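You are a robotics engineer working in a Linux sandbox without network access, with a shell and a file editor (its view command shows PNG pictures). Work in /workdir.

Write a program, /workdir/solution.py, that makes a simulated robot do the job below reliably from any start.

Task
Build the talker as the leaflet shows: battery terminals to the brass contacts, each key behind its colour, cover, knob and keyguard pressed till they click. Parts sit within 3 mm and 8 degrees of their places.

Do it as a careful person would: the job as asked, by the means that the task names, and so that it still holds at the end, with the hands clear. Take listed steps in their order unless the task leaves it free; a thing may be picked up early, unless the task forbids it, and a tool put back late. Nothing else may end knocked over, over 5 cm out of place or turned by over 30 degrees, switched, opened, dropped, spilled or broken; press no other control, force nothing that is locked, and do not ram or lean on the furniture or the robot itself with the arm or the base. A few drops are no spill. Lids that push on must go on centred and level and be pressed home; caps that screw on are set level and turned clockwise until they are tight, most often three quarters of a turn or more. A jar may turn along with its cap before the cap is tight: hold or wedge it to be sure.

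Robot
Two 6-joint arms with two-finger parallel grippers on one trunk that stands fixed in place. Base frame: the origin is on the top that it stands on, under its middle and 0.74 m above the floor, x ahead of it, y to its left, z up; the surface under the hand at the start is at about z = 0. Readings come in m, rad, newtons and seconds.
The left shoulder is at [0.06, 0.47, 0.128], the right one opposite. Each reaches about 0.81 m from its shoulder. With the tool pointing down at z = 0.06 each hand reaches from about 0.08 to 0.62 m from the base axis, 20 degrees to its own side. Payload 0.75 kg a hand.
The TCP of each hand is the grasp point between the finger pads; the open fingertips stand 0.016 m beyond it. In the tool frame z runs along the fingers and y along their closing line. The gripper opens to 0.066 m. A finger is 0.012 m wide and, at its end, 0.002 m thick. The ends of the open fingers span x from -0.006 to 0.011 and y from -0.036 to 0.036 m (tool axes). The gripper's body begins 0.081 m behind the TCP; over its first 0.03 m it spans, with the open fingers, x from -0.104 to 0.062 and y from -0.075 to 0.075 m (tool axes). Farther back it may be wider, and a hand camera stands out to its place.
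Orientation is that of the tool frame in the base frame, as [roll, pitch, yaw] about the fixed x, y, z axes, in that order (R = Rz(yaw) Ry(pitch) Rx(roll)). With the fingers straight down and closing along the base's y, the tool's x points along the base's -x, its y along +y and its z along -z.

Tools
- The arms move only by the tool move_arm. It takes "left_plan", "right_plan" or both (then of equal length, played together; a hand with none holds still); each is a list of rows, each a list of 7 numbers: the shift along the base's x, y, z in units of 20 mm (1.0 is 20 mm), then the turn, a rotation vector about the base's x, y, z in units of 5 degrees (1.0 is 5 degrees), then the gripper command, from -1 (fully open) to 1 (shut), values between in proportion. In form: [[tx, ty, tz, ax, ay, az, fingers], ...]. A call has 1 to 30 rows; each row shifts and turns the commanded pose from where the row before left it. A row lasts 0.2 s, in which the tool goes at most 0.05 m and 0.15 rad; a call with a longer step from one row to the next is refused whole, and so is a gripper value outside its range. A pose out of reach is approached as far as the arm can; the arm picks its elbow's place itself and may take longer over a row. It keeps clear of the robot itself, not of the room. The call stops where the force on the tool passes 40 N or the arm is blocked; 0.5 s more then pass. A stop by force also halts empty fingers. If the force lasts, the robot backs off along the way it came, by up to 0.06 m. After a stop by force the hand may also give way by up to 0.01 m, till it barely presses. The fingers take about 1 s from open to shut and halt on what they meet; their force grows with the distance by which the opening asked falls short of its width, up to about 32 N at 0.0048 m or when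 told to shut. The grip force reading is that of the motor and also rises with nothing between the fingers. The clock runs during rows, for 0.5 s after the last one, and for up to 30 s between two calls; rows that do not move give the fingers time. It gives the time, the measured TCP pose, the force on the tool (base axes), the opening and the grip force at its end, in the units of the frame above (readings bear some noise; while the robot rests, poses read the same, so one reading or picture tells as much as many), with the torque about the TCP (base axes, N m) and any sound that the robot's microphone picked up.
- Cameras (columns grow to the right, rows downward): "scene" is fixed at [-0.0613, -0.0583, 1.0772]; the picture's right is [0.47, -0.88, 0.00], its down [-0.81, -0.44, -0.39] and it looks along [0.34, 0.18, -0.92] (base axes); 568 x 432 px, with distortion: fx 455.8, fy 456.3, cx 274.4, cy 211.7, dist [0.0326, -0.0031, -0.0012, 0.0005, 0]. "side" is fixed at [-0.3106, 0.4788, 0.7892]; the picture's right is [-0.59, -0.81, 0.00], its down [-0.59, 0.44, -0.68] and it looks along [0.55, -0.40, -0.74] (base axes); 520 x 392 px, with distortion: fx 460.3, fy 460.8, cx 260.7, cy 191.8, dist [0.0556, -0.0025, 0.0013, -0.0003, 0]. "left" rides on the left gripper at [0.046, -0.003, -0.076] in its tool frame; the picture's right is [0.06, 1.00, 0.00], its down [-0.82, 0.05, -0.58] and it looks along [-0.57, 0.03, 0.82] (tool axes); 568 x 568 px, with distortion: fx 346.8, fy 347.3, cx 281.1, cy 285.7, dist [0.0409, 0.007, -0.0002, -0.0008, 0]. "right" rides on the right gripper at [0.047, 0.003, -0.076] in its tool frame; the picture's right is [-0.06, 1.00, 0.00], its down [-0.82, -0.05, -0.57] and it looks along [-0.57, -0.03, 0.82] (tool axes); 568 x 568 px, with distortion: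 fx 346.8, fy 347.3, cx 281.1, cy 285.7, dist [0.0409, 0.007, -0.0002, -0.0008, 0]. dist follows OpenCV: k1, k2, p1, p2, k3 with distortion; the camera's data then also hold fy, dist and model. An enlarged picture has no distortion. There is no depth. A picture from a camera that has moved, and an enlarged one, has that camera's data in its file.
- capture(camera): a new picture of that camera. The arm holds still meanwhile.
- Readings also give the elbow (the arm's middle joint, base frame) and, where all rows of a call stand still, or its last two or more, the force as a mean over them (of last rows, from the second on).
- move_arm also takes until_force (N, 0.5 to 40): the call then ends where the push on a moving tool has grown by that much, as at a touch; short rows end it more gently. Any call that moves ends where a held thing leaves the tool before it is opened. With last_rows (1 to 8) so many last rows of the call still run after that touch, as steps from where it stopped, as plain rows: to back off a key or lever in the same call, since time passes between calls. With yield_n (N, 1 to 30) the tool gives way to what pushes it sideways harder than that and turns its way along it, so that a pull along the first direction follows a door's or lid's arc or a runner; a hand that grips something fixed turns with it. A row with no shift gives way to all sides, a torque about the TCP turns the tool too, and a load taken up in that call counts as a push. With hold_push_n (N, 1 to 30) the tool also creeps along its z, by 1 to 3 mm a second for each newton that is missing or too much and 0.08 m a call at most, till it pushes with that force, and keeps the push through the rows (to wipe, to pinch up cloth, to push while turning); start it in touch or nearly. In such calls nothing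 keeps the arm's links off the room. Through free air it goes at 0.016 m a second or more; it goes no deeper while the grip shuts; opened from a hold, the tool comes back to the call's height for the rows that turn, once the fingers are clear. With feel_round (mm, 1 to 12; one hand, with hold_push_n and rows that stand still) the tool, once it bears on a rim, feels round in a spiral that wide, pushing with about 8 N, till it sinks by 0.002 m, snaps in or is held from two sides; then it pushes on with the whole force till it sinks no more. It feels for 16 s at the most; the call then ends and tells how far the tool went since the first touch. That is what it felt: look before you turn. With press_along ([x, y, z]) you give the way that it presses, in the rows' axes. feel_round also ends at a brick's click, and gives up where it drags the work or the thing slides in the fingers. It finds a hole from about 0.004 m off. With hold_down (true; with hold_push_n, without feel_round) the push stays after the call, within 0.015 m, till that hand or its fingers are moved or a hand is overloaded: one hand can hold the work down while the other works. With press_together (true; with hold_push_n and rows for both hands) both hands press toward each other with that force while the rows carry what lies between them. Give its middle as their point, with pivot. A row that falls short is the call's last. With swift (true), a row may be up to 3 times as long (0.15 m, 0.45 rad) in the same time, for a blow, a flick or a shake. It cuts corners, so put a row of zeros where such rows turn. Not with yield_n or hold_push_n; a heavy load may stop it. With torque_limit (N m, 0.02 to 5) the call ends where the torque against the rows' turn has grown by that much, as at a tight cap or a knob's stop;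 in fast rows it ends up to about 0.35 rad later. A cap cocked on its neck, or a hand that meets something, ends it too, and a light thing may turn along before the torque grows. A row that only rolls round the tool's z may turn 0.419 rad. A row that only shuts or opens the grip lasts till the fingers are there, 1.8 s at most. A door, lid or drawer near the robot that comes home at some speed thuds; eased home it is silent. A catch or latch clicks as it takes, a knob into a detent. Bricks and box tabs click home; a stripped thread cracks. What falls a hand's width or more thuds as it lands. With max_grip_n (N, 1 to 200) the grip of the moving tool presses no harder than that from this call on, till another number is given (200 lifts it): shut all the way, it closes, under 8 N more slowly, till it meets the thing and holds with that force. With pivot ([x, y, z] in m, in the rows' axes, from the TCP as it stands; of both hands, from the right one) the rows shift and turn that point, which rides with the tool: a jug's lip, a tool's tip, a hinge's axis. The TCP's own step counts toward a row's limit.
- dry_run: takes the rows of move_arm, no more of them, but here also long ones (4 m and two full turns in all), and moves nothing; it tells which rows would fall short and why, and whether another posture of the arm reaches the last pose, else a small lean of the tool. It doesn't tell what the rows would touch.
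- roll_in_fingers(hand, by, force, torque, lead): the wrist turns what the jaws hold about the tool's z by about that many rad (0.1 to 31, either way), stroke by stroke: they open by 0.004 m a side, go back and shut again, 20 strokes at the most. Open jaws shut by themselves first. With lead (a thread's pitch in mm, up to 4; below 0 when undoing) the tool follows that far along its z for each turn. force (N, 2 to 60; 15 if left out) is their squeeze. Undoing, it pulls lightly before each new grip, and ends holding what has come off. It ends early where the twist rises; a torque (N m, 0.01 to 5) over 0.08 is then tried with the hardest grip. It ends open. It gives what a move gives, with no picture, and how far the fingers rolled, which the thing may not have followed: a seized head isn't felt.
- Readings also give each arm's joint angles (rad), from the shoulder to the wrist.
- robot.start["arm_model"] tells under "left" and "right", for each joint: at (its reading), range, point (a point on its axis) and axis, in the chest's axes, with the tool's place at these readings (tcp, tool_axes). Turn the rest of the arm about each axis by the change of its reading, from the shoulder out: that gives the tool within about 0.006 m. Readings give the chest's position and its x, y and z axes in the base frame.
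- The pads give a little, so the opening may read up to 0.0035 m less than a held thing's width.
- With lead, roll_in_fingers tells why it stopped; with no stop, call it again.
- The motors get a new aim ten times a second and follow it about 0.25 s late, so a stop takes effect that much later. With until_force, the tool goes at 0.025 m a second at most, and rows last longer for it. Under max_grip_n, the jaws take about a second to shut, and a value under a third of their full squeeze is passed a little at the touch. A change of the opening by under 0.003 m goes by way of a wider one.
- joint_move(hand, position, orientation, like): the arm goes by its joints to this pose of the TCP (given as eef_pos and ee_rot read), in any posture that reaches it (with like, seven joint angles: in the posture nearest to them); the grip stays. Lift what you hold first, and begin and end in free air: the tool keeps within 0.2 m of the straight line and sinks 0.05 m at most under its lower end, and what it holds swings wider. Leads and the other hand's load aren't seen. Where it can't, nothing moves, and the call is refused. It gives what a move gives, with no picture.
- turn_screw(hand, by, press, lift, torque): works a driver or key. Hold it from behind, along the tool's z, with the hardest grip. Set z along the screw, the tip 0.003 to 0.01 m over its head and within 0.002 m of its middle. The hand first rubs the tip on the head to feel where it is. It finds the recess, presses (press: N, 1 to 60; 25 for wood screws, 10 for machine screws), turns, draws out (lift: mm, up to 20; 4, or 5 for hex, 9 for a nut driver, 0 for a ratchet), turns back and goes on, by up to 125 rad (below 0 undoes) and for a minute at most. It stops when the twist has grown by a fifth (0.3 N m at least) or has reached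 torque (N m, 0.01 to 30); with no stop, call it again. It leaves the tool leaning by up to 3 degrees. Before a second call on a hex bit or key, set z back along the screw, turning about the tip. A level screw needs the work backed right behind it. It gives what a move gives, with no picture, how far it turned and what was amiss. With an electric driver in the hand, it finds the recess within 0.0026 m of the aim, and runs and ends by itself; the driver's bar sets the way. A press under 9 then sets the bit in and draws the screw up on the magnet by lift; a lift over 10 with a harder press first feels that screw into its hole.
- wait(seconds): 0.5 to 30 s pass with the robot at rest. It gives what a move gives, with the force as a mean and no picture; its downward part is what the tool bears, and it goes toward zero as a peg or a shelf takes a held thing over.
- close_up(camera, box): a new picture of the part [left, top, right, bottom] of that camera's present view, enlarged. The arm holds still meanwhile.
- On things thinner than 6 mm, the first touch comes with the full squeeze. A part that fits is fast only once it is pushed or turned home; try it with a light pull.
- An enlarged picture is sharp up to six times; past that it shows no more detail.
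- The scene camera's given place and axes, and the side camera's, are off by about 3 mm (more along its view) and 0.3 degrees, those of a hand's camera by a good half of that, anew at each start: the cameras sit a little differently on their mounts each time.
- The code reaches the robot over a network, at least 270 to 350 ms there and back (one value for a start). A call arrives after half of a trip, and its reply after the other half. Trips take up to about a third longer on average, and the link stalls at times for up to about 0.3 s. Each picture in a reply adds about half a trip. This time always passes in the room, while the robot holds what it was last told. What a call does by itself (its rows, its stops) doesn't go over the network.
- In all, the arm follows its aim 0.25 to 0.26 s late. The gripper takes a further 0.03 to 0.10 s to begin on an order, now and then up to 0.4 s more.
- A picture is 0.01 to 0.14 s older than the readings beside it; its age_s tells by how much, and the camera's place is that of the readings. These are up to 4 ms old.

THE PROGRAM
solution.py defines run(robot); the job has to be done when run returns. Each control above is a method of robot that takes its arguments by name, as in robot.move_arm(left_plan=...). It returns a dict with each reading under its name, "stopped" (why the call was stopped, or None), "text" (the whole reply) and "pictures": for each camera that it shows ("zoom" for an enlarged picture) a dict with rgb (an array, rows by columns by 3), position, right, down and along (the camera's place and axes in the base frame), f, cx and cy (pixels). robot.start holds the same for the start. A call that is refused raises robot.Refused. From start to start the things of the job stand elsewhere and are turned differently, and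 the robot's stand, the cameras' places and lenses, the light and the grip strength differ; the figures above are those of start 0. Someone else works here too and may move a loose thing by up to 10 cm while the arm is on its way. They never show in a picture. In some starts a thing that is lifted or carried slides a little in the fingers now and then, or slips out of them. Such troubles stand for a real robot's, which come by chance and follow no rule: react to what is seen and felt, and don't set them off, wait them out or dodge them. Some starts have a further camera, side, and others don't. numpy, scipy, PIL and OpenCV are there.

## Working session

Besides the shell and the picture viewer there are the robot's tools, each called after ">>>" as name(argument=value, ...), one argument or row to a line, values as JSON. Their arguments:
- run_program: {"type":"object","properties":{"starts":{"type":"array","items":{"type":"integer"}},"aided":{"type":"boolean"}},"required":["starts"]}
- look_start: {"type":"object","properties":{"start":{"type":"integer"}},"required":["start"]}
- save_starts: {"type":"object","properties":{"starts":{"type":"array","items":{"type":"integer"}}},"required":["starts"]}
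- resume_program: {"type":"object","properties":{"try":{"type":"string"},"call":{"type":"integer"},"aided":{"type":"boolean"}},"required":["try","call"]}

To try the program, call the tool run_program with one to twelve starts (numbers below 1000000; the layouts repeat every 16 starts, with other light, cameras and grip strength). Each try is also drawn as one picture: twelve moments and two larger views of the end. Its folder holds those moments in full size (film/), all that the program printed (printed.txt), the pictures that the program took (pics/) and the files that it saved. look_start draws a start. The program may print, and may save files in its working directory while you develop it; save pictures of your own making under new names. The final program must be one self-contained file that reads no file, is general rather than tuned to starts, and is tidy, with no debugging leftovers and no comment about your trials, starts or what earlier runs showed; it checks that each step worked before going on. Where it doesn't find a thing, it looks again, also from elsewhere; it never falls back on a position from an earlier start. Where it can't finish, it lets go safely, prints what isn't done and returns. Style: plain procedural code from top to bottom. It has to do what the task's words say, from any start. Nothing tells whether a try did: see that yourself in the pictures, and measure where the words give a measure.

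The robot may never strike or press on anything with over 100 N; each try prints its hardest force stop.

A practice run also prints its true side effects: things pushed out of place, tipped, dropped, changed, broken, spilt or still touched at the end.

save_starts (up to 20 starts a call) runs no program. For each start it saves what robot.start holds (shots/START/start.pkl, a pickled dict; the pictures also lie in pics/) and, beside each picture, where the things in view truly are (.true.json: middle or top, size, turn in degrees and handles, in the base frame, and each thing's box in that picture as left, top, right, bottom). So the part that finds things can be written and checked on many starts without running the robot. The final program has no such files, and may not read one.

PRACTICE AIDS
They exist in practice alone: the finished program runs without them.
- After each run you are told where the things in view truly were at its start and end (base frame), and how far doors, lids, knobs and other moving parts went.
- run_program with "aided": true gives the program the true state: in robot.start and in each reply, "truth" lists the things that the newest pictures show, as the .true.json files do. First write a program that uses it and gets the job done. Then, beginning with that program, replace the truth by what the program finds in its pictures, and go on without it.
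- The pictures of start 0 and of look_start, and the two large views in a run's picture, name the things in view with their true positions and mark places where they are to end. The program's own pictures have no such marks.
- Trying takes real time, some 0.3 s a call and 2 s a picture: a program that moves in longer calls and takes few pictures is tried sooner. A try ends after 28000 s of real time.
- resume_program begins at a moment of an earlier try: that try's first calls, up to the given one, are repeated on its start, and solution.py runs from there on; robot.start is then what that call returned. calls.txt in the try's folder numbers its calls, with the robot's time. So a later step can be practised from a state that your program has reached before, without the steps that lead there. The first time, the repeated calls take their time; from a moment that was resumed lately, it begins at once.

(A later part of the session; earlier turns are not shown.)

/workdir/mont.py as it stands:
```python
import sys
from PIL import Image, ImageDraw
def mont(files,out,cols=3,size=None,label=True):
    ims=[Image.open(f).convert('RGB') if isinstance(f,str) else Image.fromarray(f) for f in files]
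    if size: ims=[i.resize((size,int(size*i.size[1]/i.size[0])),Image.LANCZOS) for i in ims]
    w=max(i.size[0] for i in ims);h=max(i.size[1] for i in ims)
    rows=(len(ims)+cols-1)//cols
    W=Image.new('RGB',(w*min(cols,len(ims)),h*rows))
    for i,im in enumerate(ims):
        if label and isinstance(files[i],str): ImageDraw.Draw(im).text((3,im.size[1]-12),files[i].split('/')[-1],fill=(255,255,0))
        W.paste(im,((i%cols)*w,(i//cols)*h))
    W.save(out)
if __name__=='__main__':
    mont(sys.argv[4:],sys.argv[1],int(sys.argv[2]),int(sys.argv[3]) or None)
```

```bash
cd /workdir; ls runs; cat runs/005_start0/printed.txt | head -60
```

```text
002_start0
003_start0
004_start0
005_start0
005_start1
005_start2
right [ 0.3  -0.5   0.25] err [-1.7 -1.1  4.9] [ 1.29  0.69 -0.04] [-2.8, 1.9, -7.7] None 4.3
left [0.3  0.5  0.25] err [ 0.9 -0.1 -0.9] [-0.26  0.8  -0.09] [7.7, -1.3, 5.9] None 6.8
time_s: 6.8
left_eef_pos: [0.3009, 0.4999, 0.2491]
left_ee_rot: [-3.137, -0.014, 3.14]
left_wrist_force: [7.7, -1.3, 5.9]
left_ft_torque: [-0.04, 0.3, 0.05]
left_gripper_width: 0.0658
left_finger_force: 0.0
left_joint angles: [-0.126, -0.372, 0.0, 1.876, 0.003, 1.653, -0.129]
left_elbow: [0.0028, 0.4648, 0.4295]
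right_eef_pos: [0.2986, -0.5015, 0.256]
right_ee_rot: [3.117, -0.011, 3.14]
right_wrist_force: [-2.2, 0.7, -5.0]
right_ft_torque: [-0.09, -0.16, -0.01]
right_gripper_width: 0.0659
right_finger_force: 0.1
right_joint angles: [-0.148, -0.379, 0.0, 1.859, 0.023, 1.674, -0.147]
right_elbow: [0.0049, -0.4601, 0.4309]
left joints allow a turn about the tool's z of: [2.793, -3.142]
chest position: [-0.0001, -0.0, 0.128]
chest axes: [[1.0, 0.0, 0.0], [0.0, 1.0, 0.0], [0.0, 0.0, 1.0]]
right [0.228 0.039 0.084] err [-0.5 -3.6  3.3] [ 0.32 -0.29  0.09] [-5.8, -19.1, -2.8] None 12.6
right [0.283 0.039 0.129] err [-2.  -1.1  2.9] [ 0.3  -0.41 -0.11] [-2.8, -6.0, 0.2] None 14.8
right [0.246 0.012 0.146] err [ -0.1   0.4 -12.3] [-1.01  1.   -0.28] [8.1, 19.3, 3.7] None 17.4
right [ 0.264 -0.022  0.083] err [-2.  -1.8 -9. ] [-1.08  1.86 -0.09] [7.2, 17.3, -0.3] None 20.0
right [ 0.346 -0.029  0.17 ] err [-2.7 -0.9  3.9] [-0.17  1.98 -0.01] [-13.5, -18.8, -8.3] None 22.5
right [ 0.33  -0.038  0.092] err [ -1.2  -1.8 -11.3] [-1.61  2.92  0.15] [10.6, 16.2, 0.6] None 24.7
right [ 0.266 -0.018  0.164] err [  0.2  -0.8 -15.3] [-1.56  1.85  0.06] [-0.2, -1.8, -7.0] None 27.6
right [0.28  0.004 0.115] err [-1.6 -3.1  5.3] [ 0.39 -0.04  0.22] [-5.6, -14.5, -2.1] None 30.6
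right [0.259 0.085 0.151] err [  6.6 -27.3  -6.9] [-0.77 -1.8  14.78] [-3.8, -10.8, -2.1] None 33.0
right [0.335 0.064 0.121] err [-55.9 -11.9  14.6] [ 1.03  3.58 50.38] [-3.2, -6.3, 0.1] None 34.7
right [0.322 0.068 0.088] err [-55.3 -13.7  -6.1] [ 1.82  0.29 49.9 ] [8.4, 21.4, 1.4] None 36.7
right [0.263 0.08  0.113] err [-52.7 -12.5  -4.1] [ 1.61 -5.52 48.86] [6.1, 21.7, 1.9] None 39.2
right [0.261 0.057 0.125] err [-55.9 -13.7  14.9] [ 3.32  3.43 49.4 ] [-7.1, -21.8, -5.7] None 41.9
right [0.257 0.022 0.148] err [-54.4 -13.1   9.8] [ 0.42 11.42 48.49] [-4.8, -15.9, -5.7] None 44.5
right [ 0.283 -0.003  0.144] err [-54.6 -10.2   0.9] [ 0.    6.12 49.55] [6.9, 18.7, 4.2] None 46.4
right [0.279 0.049 0.081] err [-53.3 -14.1  13.4] [ 7.63 10.5  48.14] [-9.0, -24.2, -4.9] None 48.6
right [0.276 0.019 0.16 ] err [-53.3 -10.5  -2. ] [ 0.37  6.3  49.58] [8.7, 21.5, 5.6] None 50.8
right [0.259 0.017 0.104] err [-53.4 -10.   20.1] [ 7.75  8.21 48.26] [2.2, 4.9, 4.4] None 52.7
taken
right [ 0.3  -0.5   0.25] err [-55.1  -9.9  18.8] [ 2.29  4.57 49.34] [-6.5, 3.0, -9.2] None 57.9
left [0.229 0.033 0.135] err [-1.5  2.1 -0.5] [ 0.49 -0.29 -0.03] [-5.1, 12.5, -3.2] None 62.3
left [0.231 0.04  0.164] err [ -1.1  -1.1 -13. ] [ 1.92 -0.15 -0.03] [4.2, -11.2, 1.3] None 64.1
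left [ 0.269 -0.024  0.167] err [-2.4  0.2 -1.6] [ 0.83 -0.45 -0.4 ] [-8.0, 18.1, -6.7] None 66.6
left [ 0.274 -0.027  0.091] err [ -1.8   1.  -14. ] [2.57 0.15 0.04] [5.9, -13.2, 0.7] None 69.3
left [ 0.312 -0.021  0.106] err [-3.   0.  -1.6] [ 1.72 -0.03 -0.41] [-7.7, 15.0, -3.2] None 72.0
left [ 0.323 -0.019  0.13 ] err [-1.   0.7 -3.1] [1.63 0.33 0.35] [-8.2, 17.9, -5.5] None 73.9
left [ 0.294 -0.028  0.084] err [ -1.3   2.8 -16.7] [2.58 0.15 0.44] [7.7, -16.2, 1.5] None 76.9
left [0.266 0.006 0.087] err [ -2.4   1.3 -18.5] [2.16 0.45 0.39] [5.8, -13.7, -1.1] None 79.9
left [0.248 0.055 0.158] err [ -1.4  -2.6 -12.9] [ 1.24  0.54 -0.02] [3.3, -10.2, -0.6] None 82.9
left [0.306 0.066 0.15 ] err [-3.3 -0.1  0.4] [-0.    0.78 -0.11] [-6.0, 11.1, -3.5] None 85.8
left [0.347 0.069 0.111] err [-3.  -0.3  3.8] [-0.    0.49  0.01] [1.5, -2.1, 4.2] None 87.8
left [0.315 0.098 0.14 ] err [ -1.1  -2.3 -13.6] [ 0.98  0.92 -0.28] [9.0, -11.9, -0.2] None 90.3
left [0.275 0.063 0.093] err [-2.5  1.9 -9.8] [ 1.07  0.64 -0.23] [6.5, -10.2, 1.0] None 92.8
left [0.262 0.002 0.131] err [-1.4  2.5 -0.6] [ 0.37 -0.66 -0.13] [-7.3, 15.4, -3.7] None 95.5
left [ 0.261 -0.01   0.168] err [-0.8  1.2 -7. ] [ 1.01 -0.12 -0.09] [-3.6, 11.7, -5.4] None 97.4
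left [0.238 0.03  0.109] err [ -2.9   0.6 -13.5] [ 2.06 -0.    0.04] [5.4, -12.9, 0.2] None 99.5
left [0.231 0.02  0.167] err [-1.   1.7  0.4] [ 0.49 -0.29 -0.2 ] [-4.3, 13.0, -4.1] None 101.5
left [ 0.271 -0.005  0.086] err [-4.1  2.8 -1.2] [ 0.71 -0.1  -0.3 ] [-6.8, 13.6, -0.5] None 103.8
```

```bash
cd /workdir; P=runs/005_start2/pics; ls $P | grep png | head -12 | tr '\n' ' '; python3 mont.py pics/m.png 3 568 $P/003_zoom.png $P/004_zoom.png $P/006_right.png $P/012_right.png $P/016_right.png $P/026_right.png
```

```text
000_left.png 000_right.png 000_scene.png 000_side.png 004_zoom.png 005_zoom.png 008_right.png 010_right.png 012_right.png 015_right.png 017_right.png 019_right.png Traceback (most recent call last):
  File "/workdir/mont.py", line 14, in <module>
    mont(sys.argv[4:],sys.argv[1],int(sys.argv[2]),int(sys.argv[3]) or None)
    ~~~~^^^^^^^^^^^^^^^^^^^^^^^^^^^^^^^^^^^^^^^^^^^^^^^^^^^^^^^^^^^^^^^^^^^^
  File "/workdir/mont.py", line 4, in mont
    ims=[Image.open(f).convert('RGB') if isinstance(f,str) else Image.fromarray(f) for f in files]
         ~~~~~~~~~~^^^
    fp = builtins.open(filename, "rb")
FileNotFoundError: [Errno 2] No such file or directory: 'runs/005_start2/pics/003_zoom.png'
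```

View /workdir/pics/m.png

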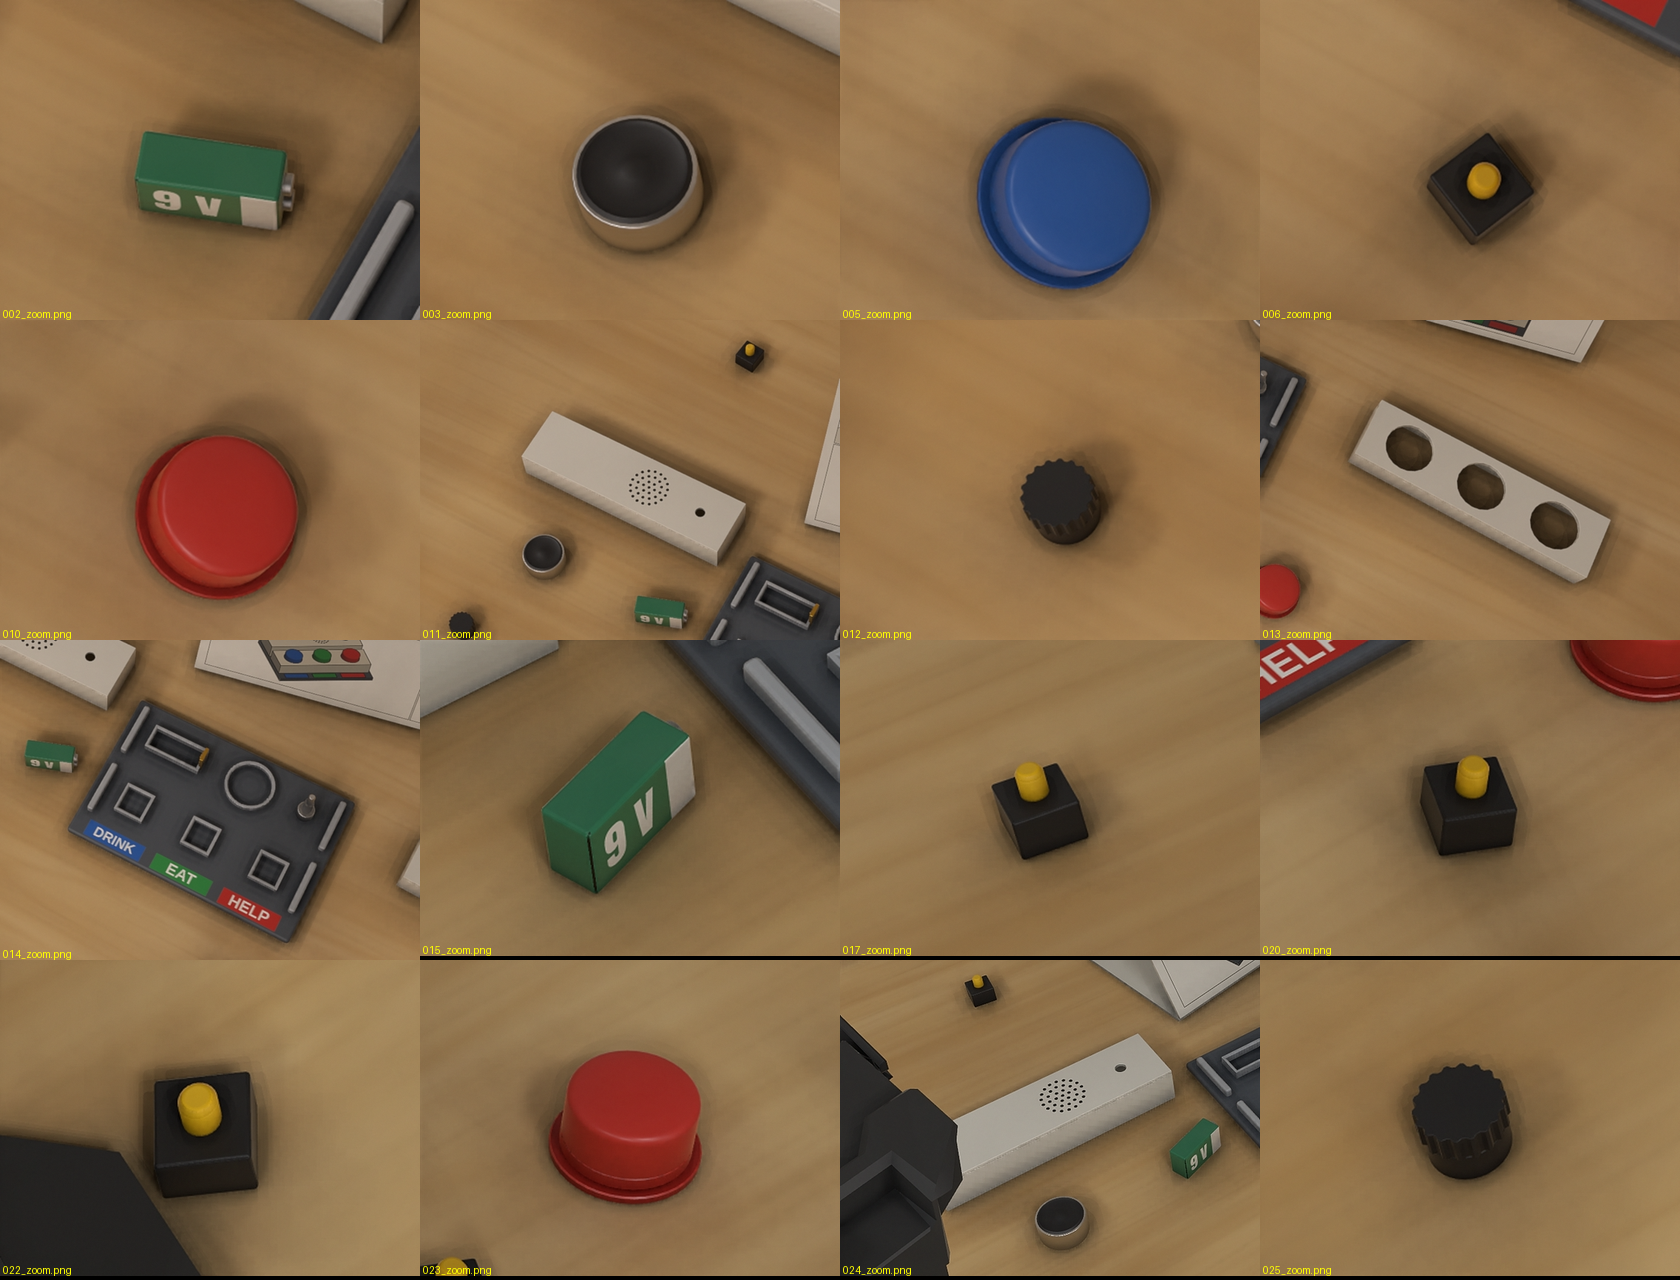

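```bash
cd /workdir; rm pics/m.png; python3 -c "
import pickle,mont
L,st=pickle.load(open('runs/005_start2/log.pkl','rb'))
mont.mont([L[i]['pic']['rgb'] for i in (0,1,2,7,23,30)],'pics/m.png',3)
"
```

```text
(no output)
```

View /workdir/pics/m.png

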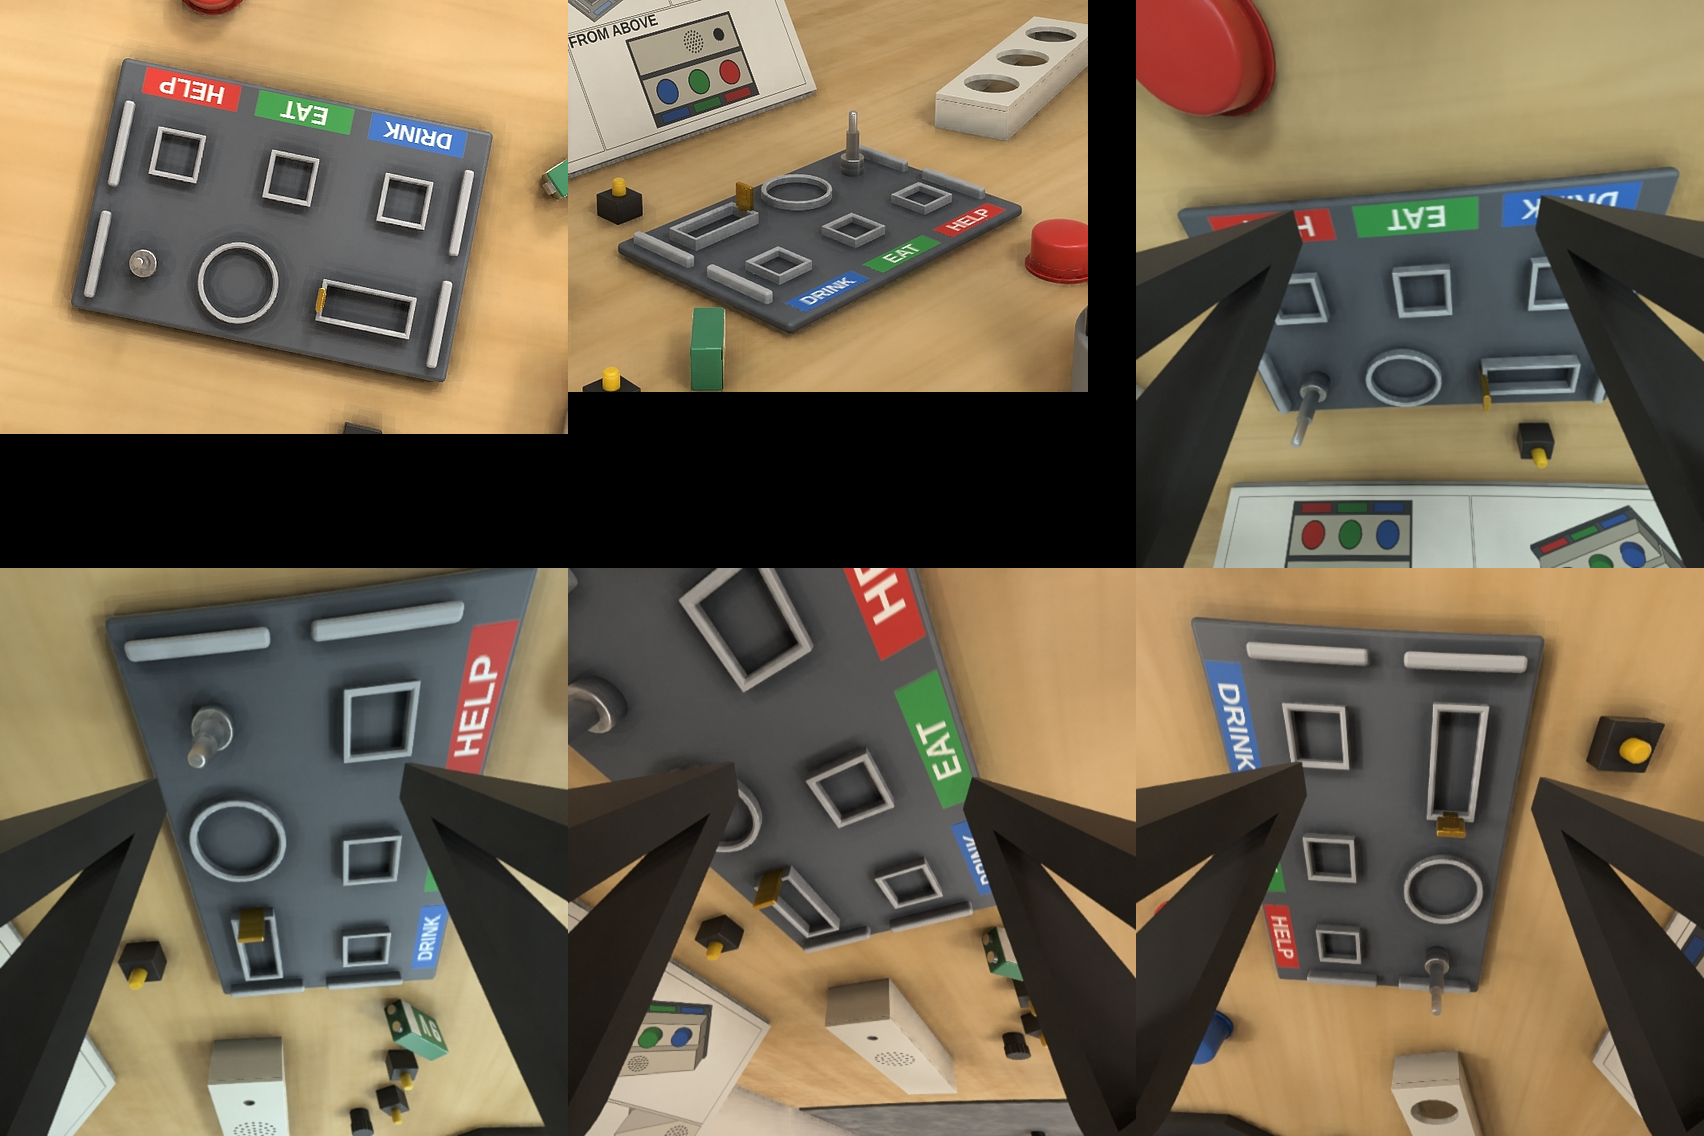

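```bash
cd /workdir; cat > ortho.py <<'EOF'
import pickle,numpy as np,cv2
from PIL import Image
def project(p,X):
    d=np.asarray(X)-p['position']
    z=d@p['along'];x=(d@p['right'])/z;y=(d@p['down'])/z
    if 'dist' in p:
        k1,k2,p1,p2,k3=p['dist'];r2=x*x+y*y;g=1+k1*r2+k2*r2*r2+k3*r2**3
        x,y=x*g+2*p1*x*y+p2*(r2+2*x*x),y*g+p1*(r2+2*y*y)+2*p2*x*y
    return np.stack([p['cx']+p['f']*x,p['cy']+p.get('fy',p['f'])*y],-1)
def ortho(p,c,z,hx,hy,res):
    xs=np.arange(hx,-hx-1e-9,-res);ys=np.arange(hy,-hy-1e-9,-res)
    X,Y=np.meshgrid(xs,ys,indexing='ij')
    uv=project(p,np.stack([X+c[0],Y+c[1],np.full_like(X,z)],-1)).astype(np.float32)
    return cv2.remap(p['rgb'],uv[...,0],uv[...,1],cv2.INTER_CUBIC),xs,ys
if __name__=='__main__':
    L,st=pickle.load(open('runs/005_start2/log.pkl','rb'))
    im,xs,ys=ortho(L[0]['pic'],[0.267,-0.03],0.008,0.085,0.125,0.0002)
    for k in range(-120,121,10):
        j=int(round((0.125-k/1000)/0.0002)); cv2.line(im,(j,0),(j,15),(255,0,255),1); cv2.putText(im,str(k),(j-12,28),0,0.35,(0,0,0))
        i=int(round((0.085-k/1000)/0.0002)); cv2.line(im,(0,i),(15,i),(255,0,255),1); cv2.putText(im,str(k),(16,i+4),0,0.35,(0,0,0))
        for m in range(-80,81,10): cv2.circle(im,(j,int(round((0.085-m/1000)/0.0002))),1,(255,255,0))
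    Image.fromarray(im).save('pics/m.png')
EOF
python3 ortho.py
```

```text
(no output)
```

View /workdir/pics/m.png

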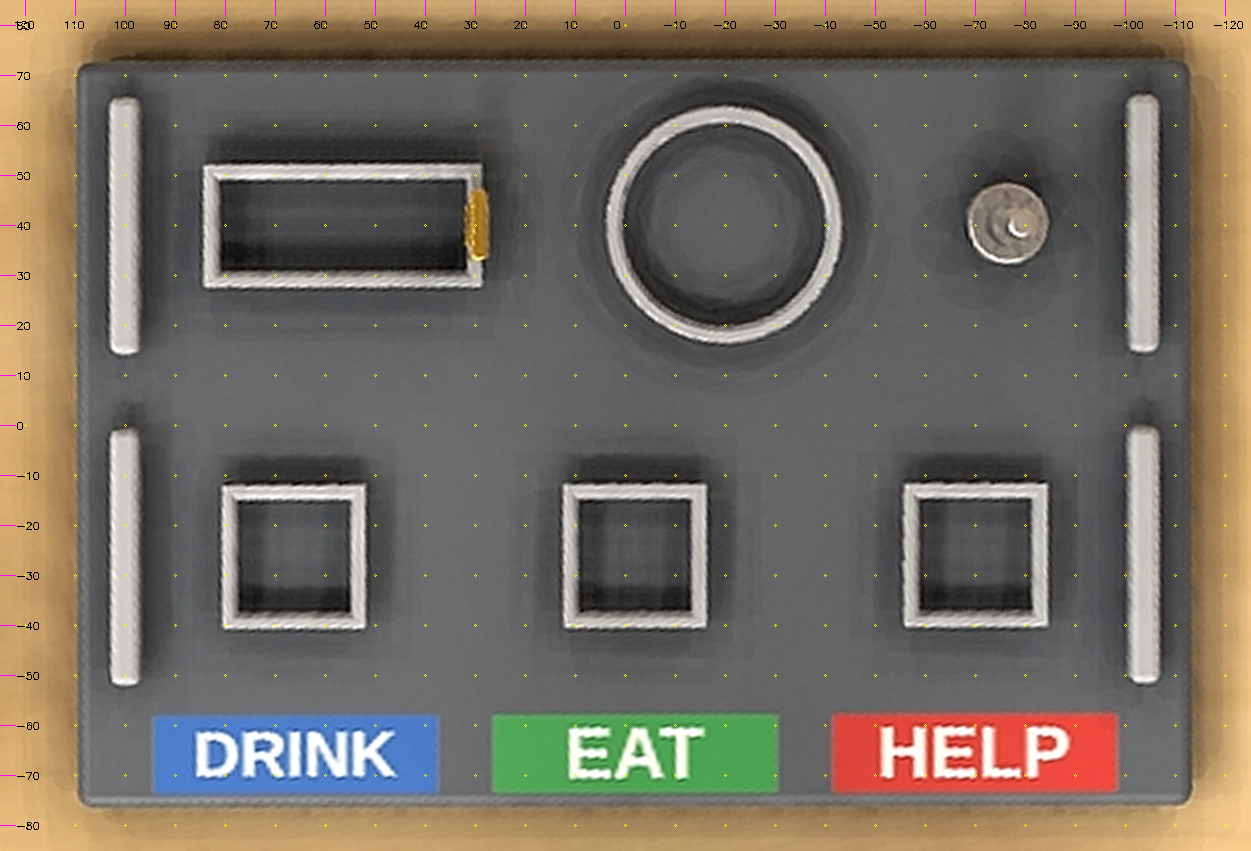

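```bash
mkdir -p /workdir/src && cd /workdir && cat > src/a_geometry.py <<'EOF'
"""Builds the talker: battery, speaker, cover, knob, switches, keys and keyguard.

Every part and the base have a model made of boxes and cylinders. The models' edges are
fitted to the pictures: the fixed cameras tell where things lie, and a hand's camera tells
where the held part is with respect to its seat. Poses are 4 x 4 matrices, lengths metres.
"""
import cv2
import numpy as np
from scipy.spatial import ConvexHull
from scipy.spatial.transform import Rotation

MM = 0.001
DEG = np.pi / 180
UP = np.array([0.0, 0.0, 1.0])


# ---------------------------------------------------------------- poses

def make_pose(position=(0, 0, 0), turn=(0, 0, 0)):
    pose = np.eye(4)
    pose[:3, :3] = cv2.Rodrigues(np.array(turn, float))[0]
    pose[:3, 3] = position
    return pose


def flat_pose(x, y, z=0.0, yaw=0.0):
    return make_pose((x, y, z), (0, 0, yaw))


def inverse(pose):
    back = np.eye(4)
    back[:3, :3] = pose[:3, :3].T
    back[:3, 3] = -pose[:3, :3].T @ pose[:3, 3]
    return back


def carry(pose, points):
    return np.asarray(points) @ pose[:3, :3].T + pose[:3, 3]


def nudged(pose, step):
    """The pose shifted by step[:3] and turned about its own origin by step[3:]."""
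    moved = make_pose(turn=step[3:]) @ pose
    moved[:3, 3] = pose[:3, 3] + step[:3]
    return moved


def raised(pose, height):
    return make_pose((0, 0, height)) @ pose


def gap(start, end):
    """The step that `nudged` needs to take one pose to the other."""
    turn = Rotation.from_matrix(end[:3, :3] @ start[:3, :3].T).as_rotvec()
    return np.r_[end[:3, 3] - start[:3, 3], turn]


def yaw_of(pose):
    return np.arctan2(pose[1, 0], pose[0, 0])


def tilt_of(pose):
    return np.arccos(np.clip(pose[2, 2], -1, 1))


def wrap(angle, period=2 * np.pi):
    return (angle + period / 2) % period - period / 2


def unit(vectors):
    return vectors / np.maximum(np.linalg.norm(vectors, axis=-1, keepdims=True), 1e-12)


# ---------------------------------------------------------------- solids
# A solid is convex but for upright bores. Each row of its "edges" holds a point on an edge,
# the normals of the two faces that meet there and the radius that the edge is rounded with.

def ring_edges(x, y, z, radius, outward, upward, bevel, spacing):
    count = max(16, int(2 * np.pi * radius / spacing))
    rows = []
    for angle in np.arange(count) * 2 * np.pi / count:
        c, s = np.cos(angle), np.sin(angle)
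        rows.append([x + radius * c, y + radius * s, z, outward * c, outward * s, 0, 0, 0, upward, bevel])
    return rows


def box(middle, size, heights, colour, bevel=0.0, bores=(), spacing=2.5):
    """An upright box, given in millimetres; bores are (x, y, diameter)."""
    centre = np.array([*middle, np.mean(heights)]) * MM
    half = np.array([*size, heights[1] - heights[0]]) * MM / 2
    axes, edges = np.eye(3), []
    for a, b, c in ((0, 1, 2), (1, 0, 2), (2, 0, 1)):
        reach = half[a] - (bevel + 1.0) * MM
        if reach <= 0:
            continue
        for sb in (-1, 1) if half[b] > 0.1 * MM else (1,):
            for sc in (-1, 1) if half[c] > 0.1 * MM else (1,):
                for along in np.linspace(-reach, reach, int(2 * reach / (spacing * MM)) + 2):
                    point = centre + along * axes[a] + sb * half[b] * axes[b] + sc * half[c] * axes[c]
                    edges.append([*point, *(sb * axes[b]), *(sc * axes[c]), bevel * MM])
    bores = [(x * MM, y * MM, d * MM / 2) for x, y, d in bores]
    for x, y, radius in bores:
        edges += ring_edges(x, y, heights[1] * MM, radius, -1, 1, 0, spacing * MM)
        edges += ring_edges(x, y, heights[0] * MM, radius, -1, -1, 0, spacing * MM)
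    return {"normals": np.r_[axes, -axes], "limits": np.r_[centre + half, half - centre], "round": None,
            "bores": bores, "colour": np.array(colour, float), "edges": np.array(edges)}


def cylinder(middle, diameter, heights, colour, bevel=0.0, bore=0.0, spacing=2.5):
    """An upright cylinder or tube, given in millimetres."""
    x, y, radius = middle[0] * MM, middle[1] * MM, diameter * MM / 2
    low, high = heights[0] * MM, heights[1] * MM
    edges = []
    for z, upward in ((high, 1), (low, -1)) if high - low > 0.2 * MM else ((high, 1),):
        edges += ring_edges(x, y, z, radius, 1, upward, bevel * MM, spacing * MM)
        if bore:
            edges += ring_edges(x, y, z, bore * MM / 2, -1, upward, bevel * MM, spacing * MM)
    return {"normals": np.array([UP, -UP]), "limits": np.array([high, -low]), "round": (x, y, radius),
            "bores": [(x, y, bore * MM / 2)] if bore else [], "colour": np.array(colour, float),
            "edges": np.array(edges)}


def hull(corners):
    """A shape that only hides things, given by its corners in millimetres."""
    planes = np.unique(ConvexHull(np.array(corners, float) * MM).equations.round(7), axis=0)
    return {"normals": planes[:, :3], "limits": -planes[:, 3], "round": None, "bores": [],
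            "colour": np.full(3, np.nan), "edges": np.zeros((0, 10))}


def cross_circle(origin, rays, circle):
    """Where rays enter and leave an endless upright cylinder."""
    offset = origin[:2] - circle[:2]
    a = np.maximum((rays[:, :2] ** 2).sum(1), 1e-12)
    b = rays[:, :2] @ offset
    square = b * b - a * (offset @ offset - circle[2] ** 2)
    root = np.sqrt(np.maximum(square, 0))
    return np.where(square > 0, (-b - root) / a, np.inf), np.where(square > 0, (root - b) / a, -np.inf)


def cast_rays(bodies, origin, rays):
    """Distance and expected colour along unit rays, for bodies given as (solids, pose)."""
    depth = np.full(len(rays), np.inf)
    colour = np.tile(np.array(WOOD, float), (len(rays), 1))
    for solids, pose in bodies:
        start, ways = carry(inverse(pose), origin), rays @ pose[:3, :3]
        for solid in solids:
            rate = ways @ solid["normals"].T
            rate[np.abs(rate) < 1e-12] = 1e-12
            reach = (solid["limits"] - solid["normals"] @ start) / rate
            entries = np.where(rate < 0, reach, -np.inf)
            enter, leave = entries.max(1), np.where(rate > 0, reach, np.inf).min(1)
            lit = solid["normals"][entries.argmax(1)] @ pose[2, :3] > 0.7
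            if solid["round"]:
                first, last = cross_circle(start, ways, solid["round"])
                lit &= enter > first
                enter, leave = np.maximum(enter, first), np.minimum(leave, last)
            for bore in solid["bores"]:
                first, last = cross_circle(start, ways, bore)
                inside = (first < enter) & (enter < last)
                lit &= ~inside
                enter = np.where(inside, last, enter)
            hit = (enter < leave) & (leave > 0) & (enter < depth)
            depth[hit] = enter[hit]
            colour[hit] = solid["colour"] * np.where(lit[hit], 1.0, SIDE_SHADE)[:, None]
    return depth, colour


EOF
cat > src/b_models.py <<'EOF'
# ---------------------------------------------------------------- the kit

WOOD = (185, 145, 90)
SLATE, GREY, WHITE, BLACK = (80, 80, 82), (175, 172, 165), (205, 195, 180), (42, 40, 38)
STEEL, BRASS, YELLOW, TEAL = (150, 140, 128), (185, 130, 30), (225, 170, 35), (50, 125, 85)
KEY_COLOURS = {"blue": (50, 95, 170), "green": (55, 140, 65), "red": (195, 50, 42)}
SIDE_SHADE = 0.7

DIM = dict(plate=6, pb=1.5, fx=-24.6, bx=41.5, pitch=68, so=28.8, si=23.2, sh=12, fb=0.5, by=58, bl=55.6, bw=24.6, bwall=2.8, bh=12,
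           ry=-18, ro=47.3, ri=41.5, rh=12, py=-74, p1=16, h1=18, p2=9, h2=36, p3=6, riby=102, ribw=6.4, ribl=51.6, ribh=14, ribb=1.5,
           lx=-64.5, lw=16, ll=57.6, cy=31.5, ct=3, cw=14, ch=30, lz=6.1)

def frame(x, y, outer, wall, heights, bevel):
    sides = []
    for sign in (-1, 1):
        sides.append(box((x + sign * (outer[0] - wall) / 2, y), (wall, outer[1]), heights, GREY, bevel))
        sides.append(box((x, y + sign * (outer[1] - wall) / 2), (outer[0], wall), heights, GREY, bevel))
    return sides

def base_model(d=DIM):
    z = d['plate']
    solids = [box((0, 0), (150, 224), (0, z), SLATE, d['pb'], spacing=4)]
    for y, colour in zip((d['pitch'], 0, -d['pitch']), KEY_COLOURS.values()):
        solids.append(box((d['lx'], y), (d['lw'], d['ll']), (d['lz'] - 0.1, d['lz']), colour))
        solids += frame(d['fx'], y, (d['so'], d['so']), (d['so'] - d['si']) / 2, (z, d['sh']), d['fb'])
    solids += frame(d['bx'], d['by'], (d['bw'], d['bl']), d['bwall'], (z, d['bh']), d['fb'])
    solids.append(box((d['bx'], d['cy']), (d['cw'], d['ct']), (d['bh'], d['ch']), BRASS, 0.8))
    solids.append(cylinder((d['bx'], d['ry']), d['ro'], (z, d['rh']), GREY, d['fb'], d['ri']))
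    solids.append(cylinder((d['bx'], d['py']), d['p1'], (z, d['h1']), STEEL, 0.5))
    solids.append(cylinder((d['bx'], d['py']), d['p2'], (d['h1'], d['h2']), STEEL, 0.5))
    solids.append(cylinder((d['bx'], d['py']), d['p3'], (d['h2'], 55), STEEL, 0.5))
    for x in (d['fx'], d['bx']):
        for sign in (-1, 1):
            solids.append(box((x, sign * d['riby']), (d['ribl'], d['ribw']), (z - 2, d['ribh']), GREY, d['ribb']))
    return solids

FINGER = [(x, y, z) for z, xs, ys in ((19, (-9, 9), (-2.5, 5)), (-70, (-24, 24), (-2.5, 24))) for x in xs for y in ys]
FINGERS = [[hull([(x, sign * y, z) for x, y, z in FINGER])] for sign in (-1, 1)]

def finger_bodies(tool, opening):
    return [(solids, tool @ make_pose((0, sign * opening / 2, 0))) for solids, sign in zip(FINGERS, (-1, 1))]


EOF
cat > src/c_vision.py <<'EOF'
# ---------------------------------------------------------------- fitting models to pictures

def make_view(picture):
    """A picture without distortion, with its camera's pose and lens."""
    pose = np.eye(4)
    axes = np.array([picture["right"], picture["down"], picture["along"]], float).T
    pose[:3, :3] = Rotation.from_matrix(axes).as_matrix()
    pose[:3, 3] = picture["position"]
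    f, centre = picture["f"], np.array([picture["cx"], picture["cy"]])
    image = np.asarray(picture["rgb"], np.float32)
    if picture.get("dist") is not None:
        lens = np.array([[f, 0, centre[0]], [0, picture.get("fy", f), centre[1]], [0, 0, 1]])
        plain = np.array([[f, 0, centre[0]], [0, f, centre[1]], [0, 0, 1]])
        maps = cv2.initUndistortRectifyMap(lens, np.array(picture["dist"], float), None, plain,
                                           image.shape[1::-1], cv2.CV_32FC1)
        image = cv2.remap(image, *maps, cv2.INTER_CUBIC, borderMode=cv2.BORDER_REPLICATE)
    return {"image": image, "pose": pose, "f": f, "centre": centre}


def to_pixels(view, points):
    seen = carry(inverse(view["pose"]), points)
    return view["centre"] + view["f"] * seen[..., :2] / np.maximum(seen[..., 2:], 1e-4)


def to_rays(view, pixels):
    flat = (np.asarray(pixels, float) - view["centre"]) / view["f"]
    return unit(np.concatenate([flat, np.ones_like(flat[..., :1])], -1)) @ view["pose"][:3, :3].T


def on_level(view, pixels, height):
    """Where the pixels' rays meet the level plane at that height."""
    rays, eye = to_rays(view, pixels), view["pose"][:3, 3]
    return eye + rays * (height - eye[2]) / np.minimum(rays[..., 2:], -1e-3)


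def in_picture(view, pixels, margin=4):
    size = np.array(view["image"].shape[1::-1])
    return ((pixels > margin) & (pixels < size - 1 - margin)).all(-1)


def sample(image, pixels):
    pixels = np.asarray(pixels, np.float32)
    return cv2.remap(image, pixels[..., 0], pixels[..., 1], cv2.INTER_LINEAR, borderMode=cv2.BORDER_REPLICATE)


def flank_edges(solid, eye):
    """The two lines along which a cylinder's side turns away from the eye."""
    x, y, radius = solid["round"]
    high, low = solid["limits"] * (1, -1)
    offset = eye[:2] - (x, y)
    margin = solid["edges"][0, 9] + 0.7 * MM
    if np.linalg.norm(offset) <= radius or high - low < 2 * margin + MM:
        return np.zeros((0, 10))
    rows = []
    for sign in (-1, 1):
        angle = np.arctan2(offset[1], offset[0]) + sign * np.arccos(radius / np.linalg.norm(offset))
        faces = [f(angle + side) for side in (-0.1, 0.1) for f in (np.cos, np.sin, np.zeros_like)]
        for z in np.arange(low + margin, high - margin, 1.5 * MM):
            rows.append([x + radius * np.cos(angle), y + radius * np.sin(angle), z, *faces, 0])
    return np.array(rows)


def visible_edges(view, solids, pose, others):
    """The points of a body's edges that the view should show, with the change of colour across them."""
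    eye = carry(inverse(pose), view["pose"][:3, 3])
    rows = np.concatenate([s["edges"] for s in solids] + [flank_edges(s, eye) for s in solids if s["round"]])
    sight = unit(eye - rows[:, :3])
    facing = np.stack([(rows[:, 3:6] * sight).sum(1), (rows[:, 6:9] * sight).sum(1)], 1)
    keep = (facing.max(1) > 0) & in_picture(view, to_pixels(view, carry(pose, rows[:, :3])))
    rows, facing = rows[keep], facing[keep]
    corner, first, second, bevel = rows[:, :3], rows[:, 3:6], rows[:, 6:9], rows[:, 9:]
    outline = facing.min(1) <= 0
    grazing = unit(first * np.abs(facing[:, 1:]) + second * np.abs(facing[:, :1]))
    points = corner + bevel * (np.where(outline[:, None], grazing, unit(first + second)) - first - second)
    tangents = unit(np.cross(first, second))
    pixels = to_pixels(view, carry(pose, corner))
    along = to_pixels(view, carry(pose, corner + 0.1 * MM * tangents)) - pixels
    across = unit(along)[:, ::-1] * (1, -1)
    distance = np.linalg.norm(eye - corner, axis=1)
    beside = np.concatenate([pixels - 1.5 * across, pixels + 1.5 * across, pixels])
    depth, colour = cast_rays([(solids, pose)] + others, view["pose"][:3, 3], to_rays(view, beside))
    depth, colour = depth.reshape(3, -1), colour.reshape(3, -1, 3)
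    change = np.nan_to_num(colour[1] - colour[0])
    keep = (depth[2] > distance - 0.4 * MM) & (depth[:2].min(0) > distance * (1 - 8 / view["f"]) - 2 * MM)
    keep &= np.linalg.norm(change, axis=1) > 25
    keep &= np.linalg.norm(along, axis=1) > 0.02 * MM * view["f"] / distance
    return {"points": points[keep], "across": across[keep], "change": change[keep], "outline": outline[keep]}


def edge_strength(slopes, change):
    """How well measured colour slopes agree with the expected changes of colour."""
    agreeing = (slopes * unit(change)).sum(-1)
    return np.maximum(agreeing, 0) ** 2 / (np.linalg.norm(slopes, axis=-1) + 1e-3)


def find_edges(view, edges, pose, reach):
    """For each edge point: how many pixels off the picture's edge lies, and how strong it is."""
    pixels = to_pixels(view, carry(pose, edges["points"]))
    steps = np.arange(-reach - 1.5, reach + 1.6, 0.5)
    sideways = edges["across"][:, ::-1] * (1, -1)
    lines = pixels[:, None] + steps[None, :, None] * edges["across"][:, None]
    profile = np.mean([sample(view["image"], lines + k * sideways[:, None]) for k in (-1.5, 0, 1.5)], 0)
    slopes = (profile[:, 4:] + profile[:, 3:-1] - profile[:, 1:-3] - profile[:, :-4]) / 3
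    strength, steps = edge_strength(slopes, edges["change"][:, None]), steps[3:-3]
    before, middle, after = strength[:, :-2], strength[:, 1:-1], strength[:, 2:]
    peaks = np.where((middle >= before) & (middle > after), middle, 0)
    rows, best = np.arange(len(pixels)), (peaks / (1 + (steps / reach) ** 2)).argmax(1)
    a, b, c = before[rows, best], middle[rows, best], after[rows, best]
    offsets = steps[best] + 0.25 * np.clip((a - c) / np.minimum(a - 2 * b + c, -1e-6), -1, 1)
    return offsets, peaks[rows, best]


def edge_slopes(view, edges, pose):
    """How many pixels each edge point moves across its edge for a step of the body's pose."""
    places = carry(pose, edges["points"])
    seen = carry(inverse(view["pose"]), places)
    across = edges["across"]
    pull = np.c_[across, -(across * seen[:, :2]).sum(1) / seen[:, 2]] * view["f"] / seen[:, 2:]
    pull = pull @ view["pose"][:3, :3].T
    return np.c_[pull, np.cross(places - pose[:3, 3], pull)]


def fit_pose(view, solids, pose, others, spread, reaches=(8, 5, 3, 2), expected=None):
    """Moves a body onto its edges in the view. `spread` tells how far it may lie from `expected`.

    Gives the pose, the share of edge points that match, their number and the pose's uncertainty.
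    """
    expected = pose if expected is None else expected
    spread = np.asarray(spread, float)
    stiffness = np.diag(spread ** -2) if spread.ndim == 1 else np.linalg.inv(spread)
    for reach in reaches:
        edges = visible_edges(view, solids, pose, others)
        if len(edges["points"]) < 8:
            return {"pose": pose, "match": 0.0, "count": 0, "variance": np.linalg.inv(stiffness)}
        offsets, strength = find_edges(view, edges, pose, reach)
        slopes = edge_slopes(view, edges, pose)
        trust = np.clip(strength / 12, 0, 1) ** 2 * np.where(edges["outline"], 1.0, 0.2)
        step, pull = np.zeros(6), stiffness @ gap(pose, expected)
        for width in np.geomspace(reach, max(0.2 * reach, 0.6), 6):
            weights = trust / (1 + ((offsets - slopes @ step) / width) ** 2) ** 2
            normal = slopes.T @ (slopes * weights[:, None]) + stiffness
            step = np.linalg.solve(normal, slopes.T @ (weights * offsets) + pull)
        pose = nudged(pose, step)
    matched = (np.abs(offsets - slopes @ step) < 1.2) & (strength > 3)
    counted = np.where(edges["outline"], 1.0, 0.2)
    return {"pose": pose, "match": counted @ matched / counted.sum(), "count": int(matched.sum()),
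            "variance": np.linalg.inv(normal)}


def best_shift(view, edges, pose, reach, blur):
    """The shift of a body's picture, up to `reach` pixels, that lays its edges best on those seen."""
    if ("slopes", blur) not in view:
        smooth = cv2.GaussianBlur(view["image"], (0, 0), blur)
        view["slopes", blur] = [cv2.Sobel(smooth, cv2.CV_32F, *order, scale=blur / 8) for order in ((1, 0), (0, 1))]
    chosen = np.flatnonzero(edges["outline"])
    chosen = chosen[::len(chosen) // 250 + 1]
    if len(chosen) < 6:
        return 0.0, np.zeros(2)
    steps = np.arange(-np.ceil(reach / blur), np.ceil(reach / blur) + 1) * blur
    shifts = np.stack(np.meshgrid(steps, steps), -1).reshape(-1, 2)
    pixels = to_pixels(view, carry(pose, edges["points"][chosen])) + shifts[:, None]
    across = edges["across"][chosen].astype(np.float32)
    slopes = sum(sample(image, pixels) * across[:, k:k + 1] for k, image in enumerate(view["slopes", blur]))
    strength = edge_strength(slopes, edges["change"][chosen].astype(np.float32)) * in_picture(view, pixels, 0)
    scores = (strength / (strength + 15)).mean(1)
    return scores.max(), shifts[scores.argmax()]


def search_pose(view, solids, guesses, others, reach, blur):
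    """Slides each guessed pose over its level and gives the one that suits the view best."""
    best_score, best_pose = -1.0, guesses[0]
    for pose in guesses:
        edges = visible_edges(view, solids, pose, others)
        score, shift = best_shift(view, edges, pose, reach, blur)
        if score > max(best_score, 0):
            middle = carry(pose, edges["points"].mean(0))
            moved = on_level(view, to_pixels(view, middle) + shift, middle[2])
            best_score, best_pose = score, make_pose(moved - middle) @ pose
    return best_pose


EOF
cat > lib.py <<'EOF'
import glob,pickle,json,time
for _f in sorted(glob.glob('/workdir/src/*.py')):
    exec(compile(open(_f).read(),_f,'exec'))
from PIL import Image
import mont
np.set_printoptions(precision=2,suppress=True,linewidth=170)
def overlay(view,bodies,others=[],scale=1,crop=None):
    im=np.clip(view['image'],0,255).astype(np.uint8)
    im=cv2.resize(im,None,fx=scale,fy=scale,interpolation=cv2.INTER_CUBIC)
    for i,(s,p) in enumerate(bodies):
        e=visible_edges(view,s,p,others+[b for j,b in enumerate(bodies) if j!=i])
        if len(e['points'])==0: continue
        off,st=find_edges(view,e,p,2)
        px=(to_pixels(view,carry(p,e['points']))+0.5)*scale-0.5
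        for q,o,t,ol in zip(px,off,st,e['outline']):
            c=((0,255,0) if ol else (0,255,255)) if abs(o)<1.2 and t>3 else (255,0,255)
            cv2.circle(im,(int(q[0]*16),int(q[1]*16)),14,c,-1,cv2.LINE_AA,4)
    if crop is not None:
        im=im[max(0,int(crop[1]*scale)):int(crop[3]*scale),max(0,int(crop[0]*scale)):int(crop[2]*scale)]
    return np.ascontiguousarray(im)
def read_pose_(r,h):
    return make_pose(r[h+'_eef_pos'],Rotation.from_euler('xyz',r[h+'_ee_rot']).as_rotvec())
def show(g): return np.r_[g[:3]*1000,g[3:]/DEG]
EOF
cat > t1.py <<'EOF'
from lib import *
B=base_model()
out=[];ims=[]
for s,bp in ((0,(0.317,0.02)),(1,(0.267,-0.03)),(2,(0.267,-0.03))):
    L,st=pickle.load(open(f'runs/005_start{s}/log.pkl','rb'))
    base=flat_pose(*bp)
    for i,e in enumerate(L):
        v=make_view(e['pic']);h=e['h'];t=time.time()
        oth=finger_bodies(read_pose_(e['r'],h),0.066) if 'r' in e else []
        p=search_pose(v,B,[base@flat_pose(0,0,0,a*DEG) for a in (-4,0,4)],oth,48,4)
        f=fit_pose(v,B,p,oth,[.02]*3+[.1]*3,(16,12,8,5,3,2))
        out.append(dict(s=s,i=i,h=h,pose=f['pose'],oth=oth,match=f['match'],base=base))
        if s==2 and i%3==0: print(s,i,h,round(f['match'],2),f['count'],show(gap(base,f['pose'])),round(time.time()-t,2))
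        if s==2 and i in (7,30): ims.append(overlay(v,[(B,f['pose'])],oth,1.5))
print(np.array([o['match'] for o in out]))
pickle.dump(out,open('fits5.pkl','wb'))
mont.mont(ims,'pics/m.png',2)
EOF
python3 t1.py
```

```text
2 0 scene 0.93 1224 [-1.68 -1.78 -3.05  0.01  1.13  0.14] 0.45
2 3 right 0.74 849 [-3.71 12.6   7.26  2.07 -1.89  1.66] 0.49
2 6 right 0.7 971 [ 0.82  7.31  5.92  0.71 -1.68  1.67] 0.48
2 9 right 0.78 893 [-5.63 12.99  8.77  2.1  -1.59  2.08] 0.37
2 12 right 0.72 797 [-2.17 12.84  5.13  1.78 -1.84  1.75] 0.33
2 15 right 0.77 943 [-5.28 14.58  7.99  2.3  -1.48  1.92] 0.52
2 18 right 0.69 914 [-3.75 13.63  8.08  1.34 -1.81  1.63] 0.53
2 21 left 0.75 955 [ -9.32 -23.16   3.58  -3.59  -1.11  -1.55] 0.53
2 24 left 0.74 754 [ -5.51 -20.89  -0.4   -3.85  -0.57  -1.75] 0.41
2 27 left 0.68 661 [ -9.55 -16.43  -0.27  -3.21  -0.58  -1.7 ] 0.45
2 30 left 0.75 980 [ -4.2  -14.84   4.74  -3.07  -1.29  -1.5 ] 0.55
2 33 left 0.76 826 [ -8.29 -20.75   1.78  -2.88  -0.48  -1.1 ] 0.55
2 36 left 0.74 971 [ -9.33 -24.68   2.12  -3.65  -0.94  -1.69] 0.57
[0.68 0.7  0.7  0.83 0.7  0.65 0.7  0.67 0.75 0.73 0.78 0.78 0.75 0.72 0.73 0.71 0.75 0.7  0.74 0.71 0.68 0.69 0.75 0.69 0.65 0.66 0.65 0.64 0.74 0.81 0.75 0.78 0.67
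 0.73 0.66 0.69 0.66 0.67 0.91 0.74 0.64 0.7  0.67 0.63 0.73 0.6  0.68 0.67 0.76 0.78 0.71 0.74 0.7  0.68 0.62 0.7  0.64 0.65 0.66 0.7  0.7  0.67 0.7  0.69 0.64 0.6
 0.77 0.83 0.73 0.77 0.71 0.72 0.66 0.64 0.69 0.63 0.93 0.66 0.67 0.74 0.73 0.7  0.7  0.6  0.73 0.78 0.83 0.77 0.72 0.76 0.72 0.77 0.76 0.71 0.69 0.75 0.71 0.75 0.73
 0.69 0.74 0.74 0.67 0.68 0.77 0.89 0.75 0.81 0.72 0.76 0.73 0.66 0.74 0.75]
```

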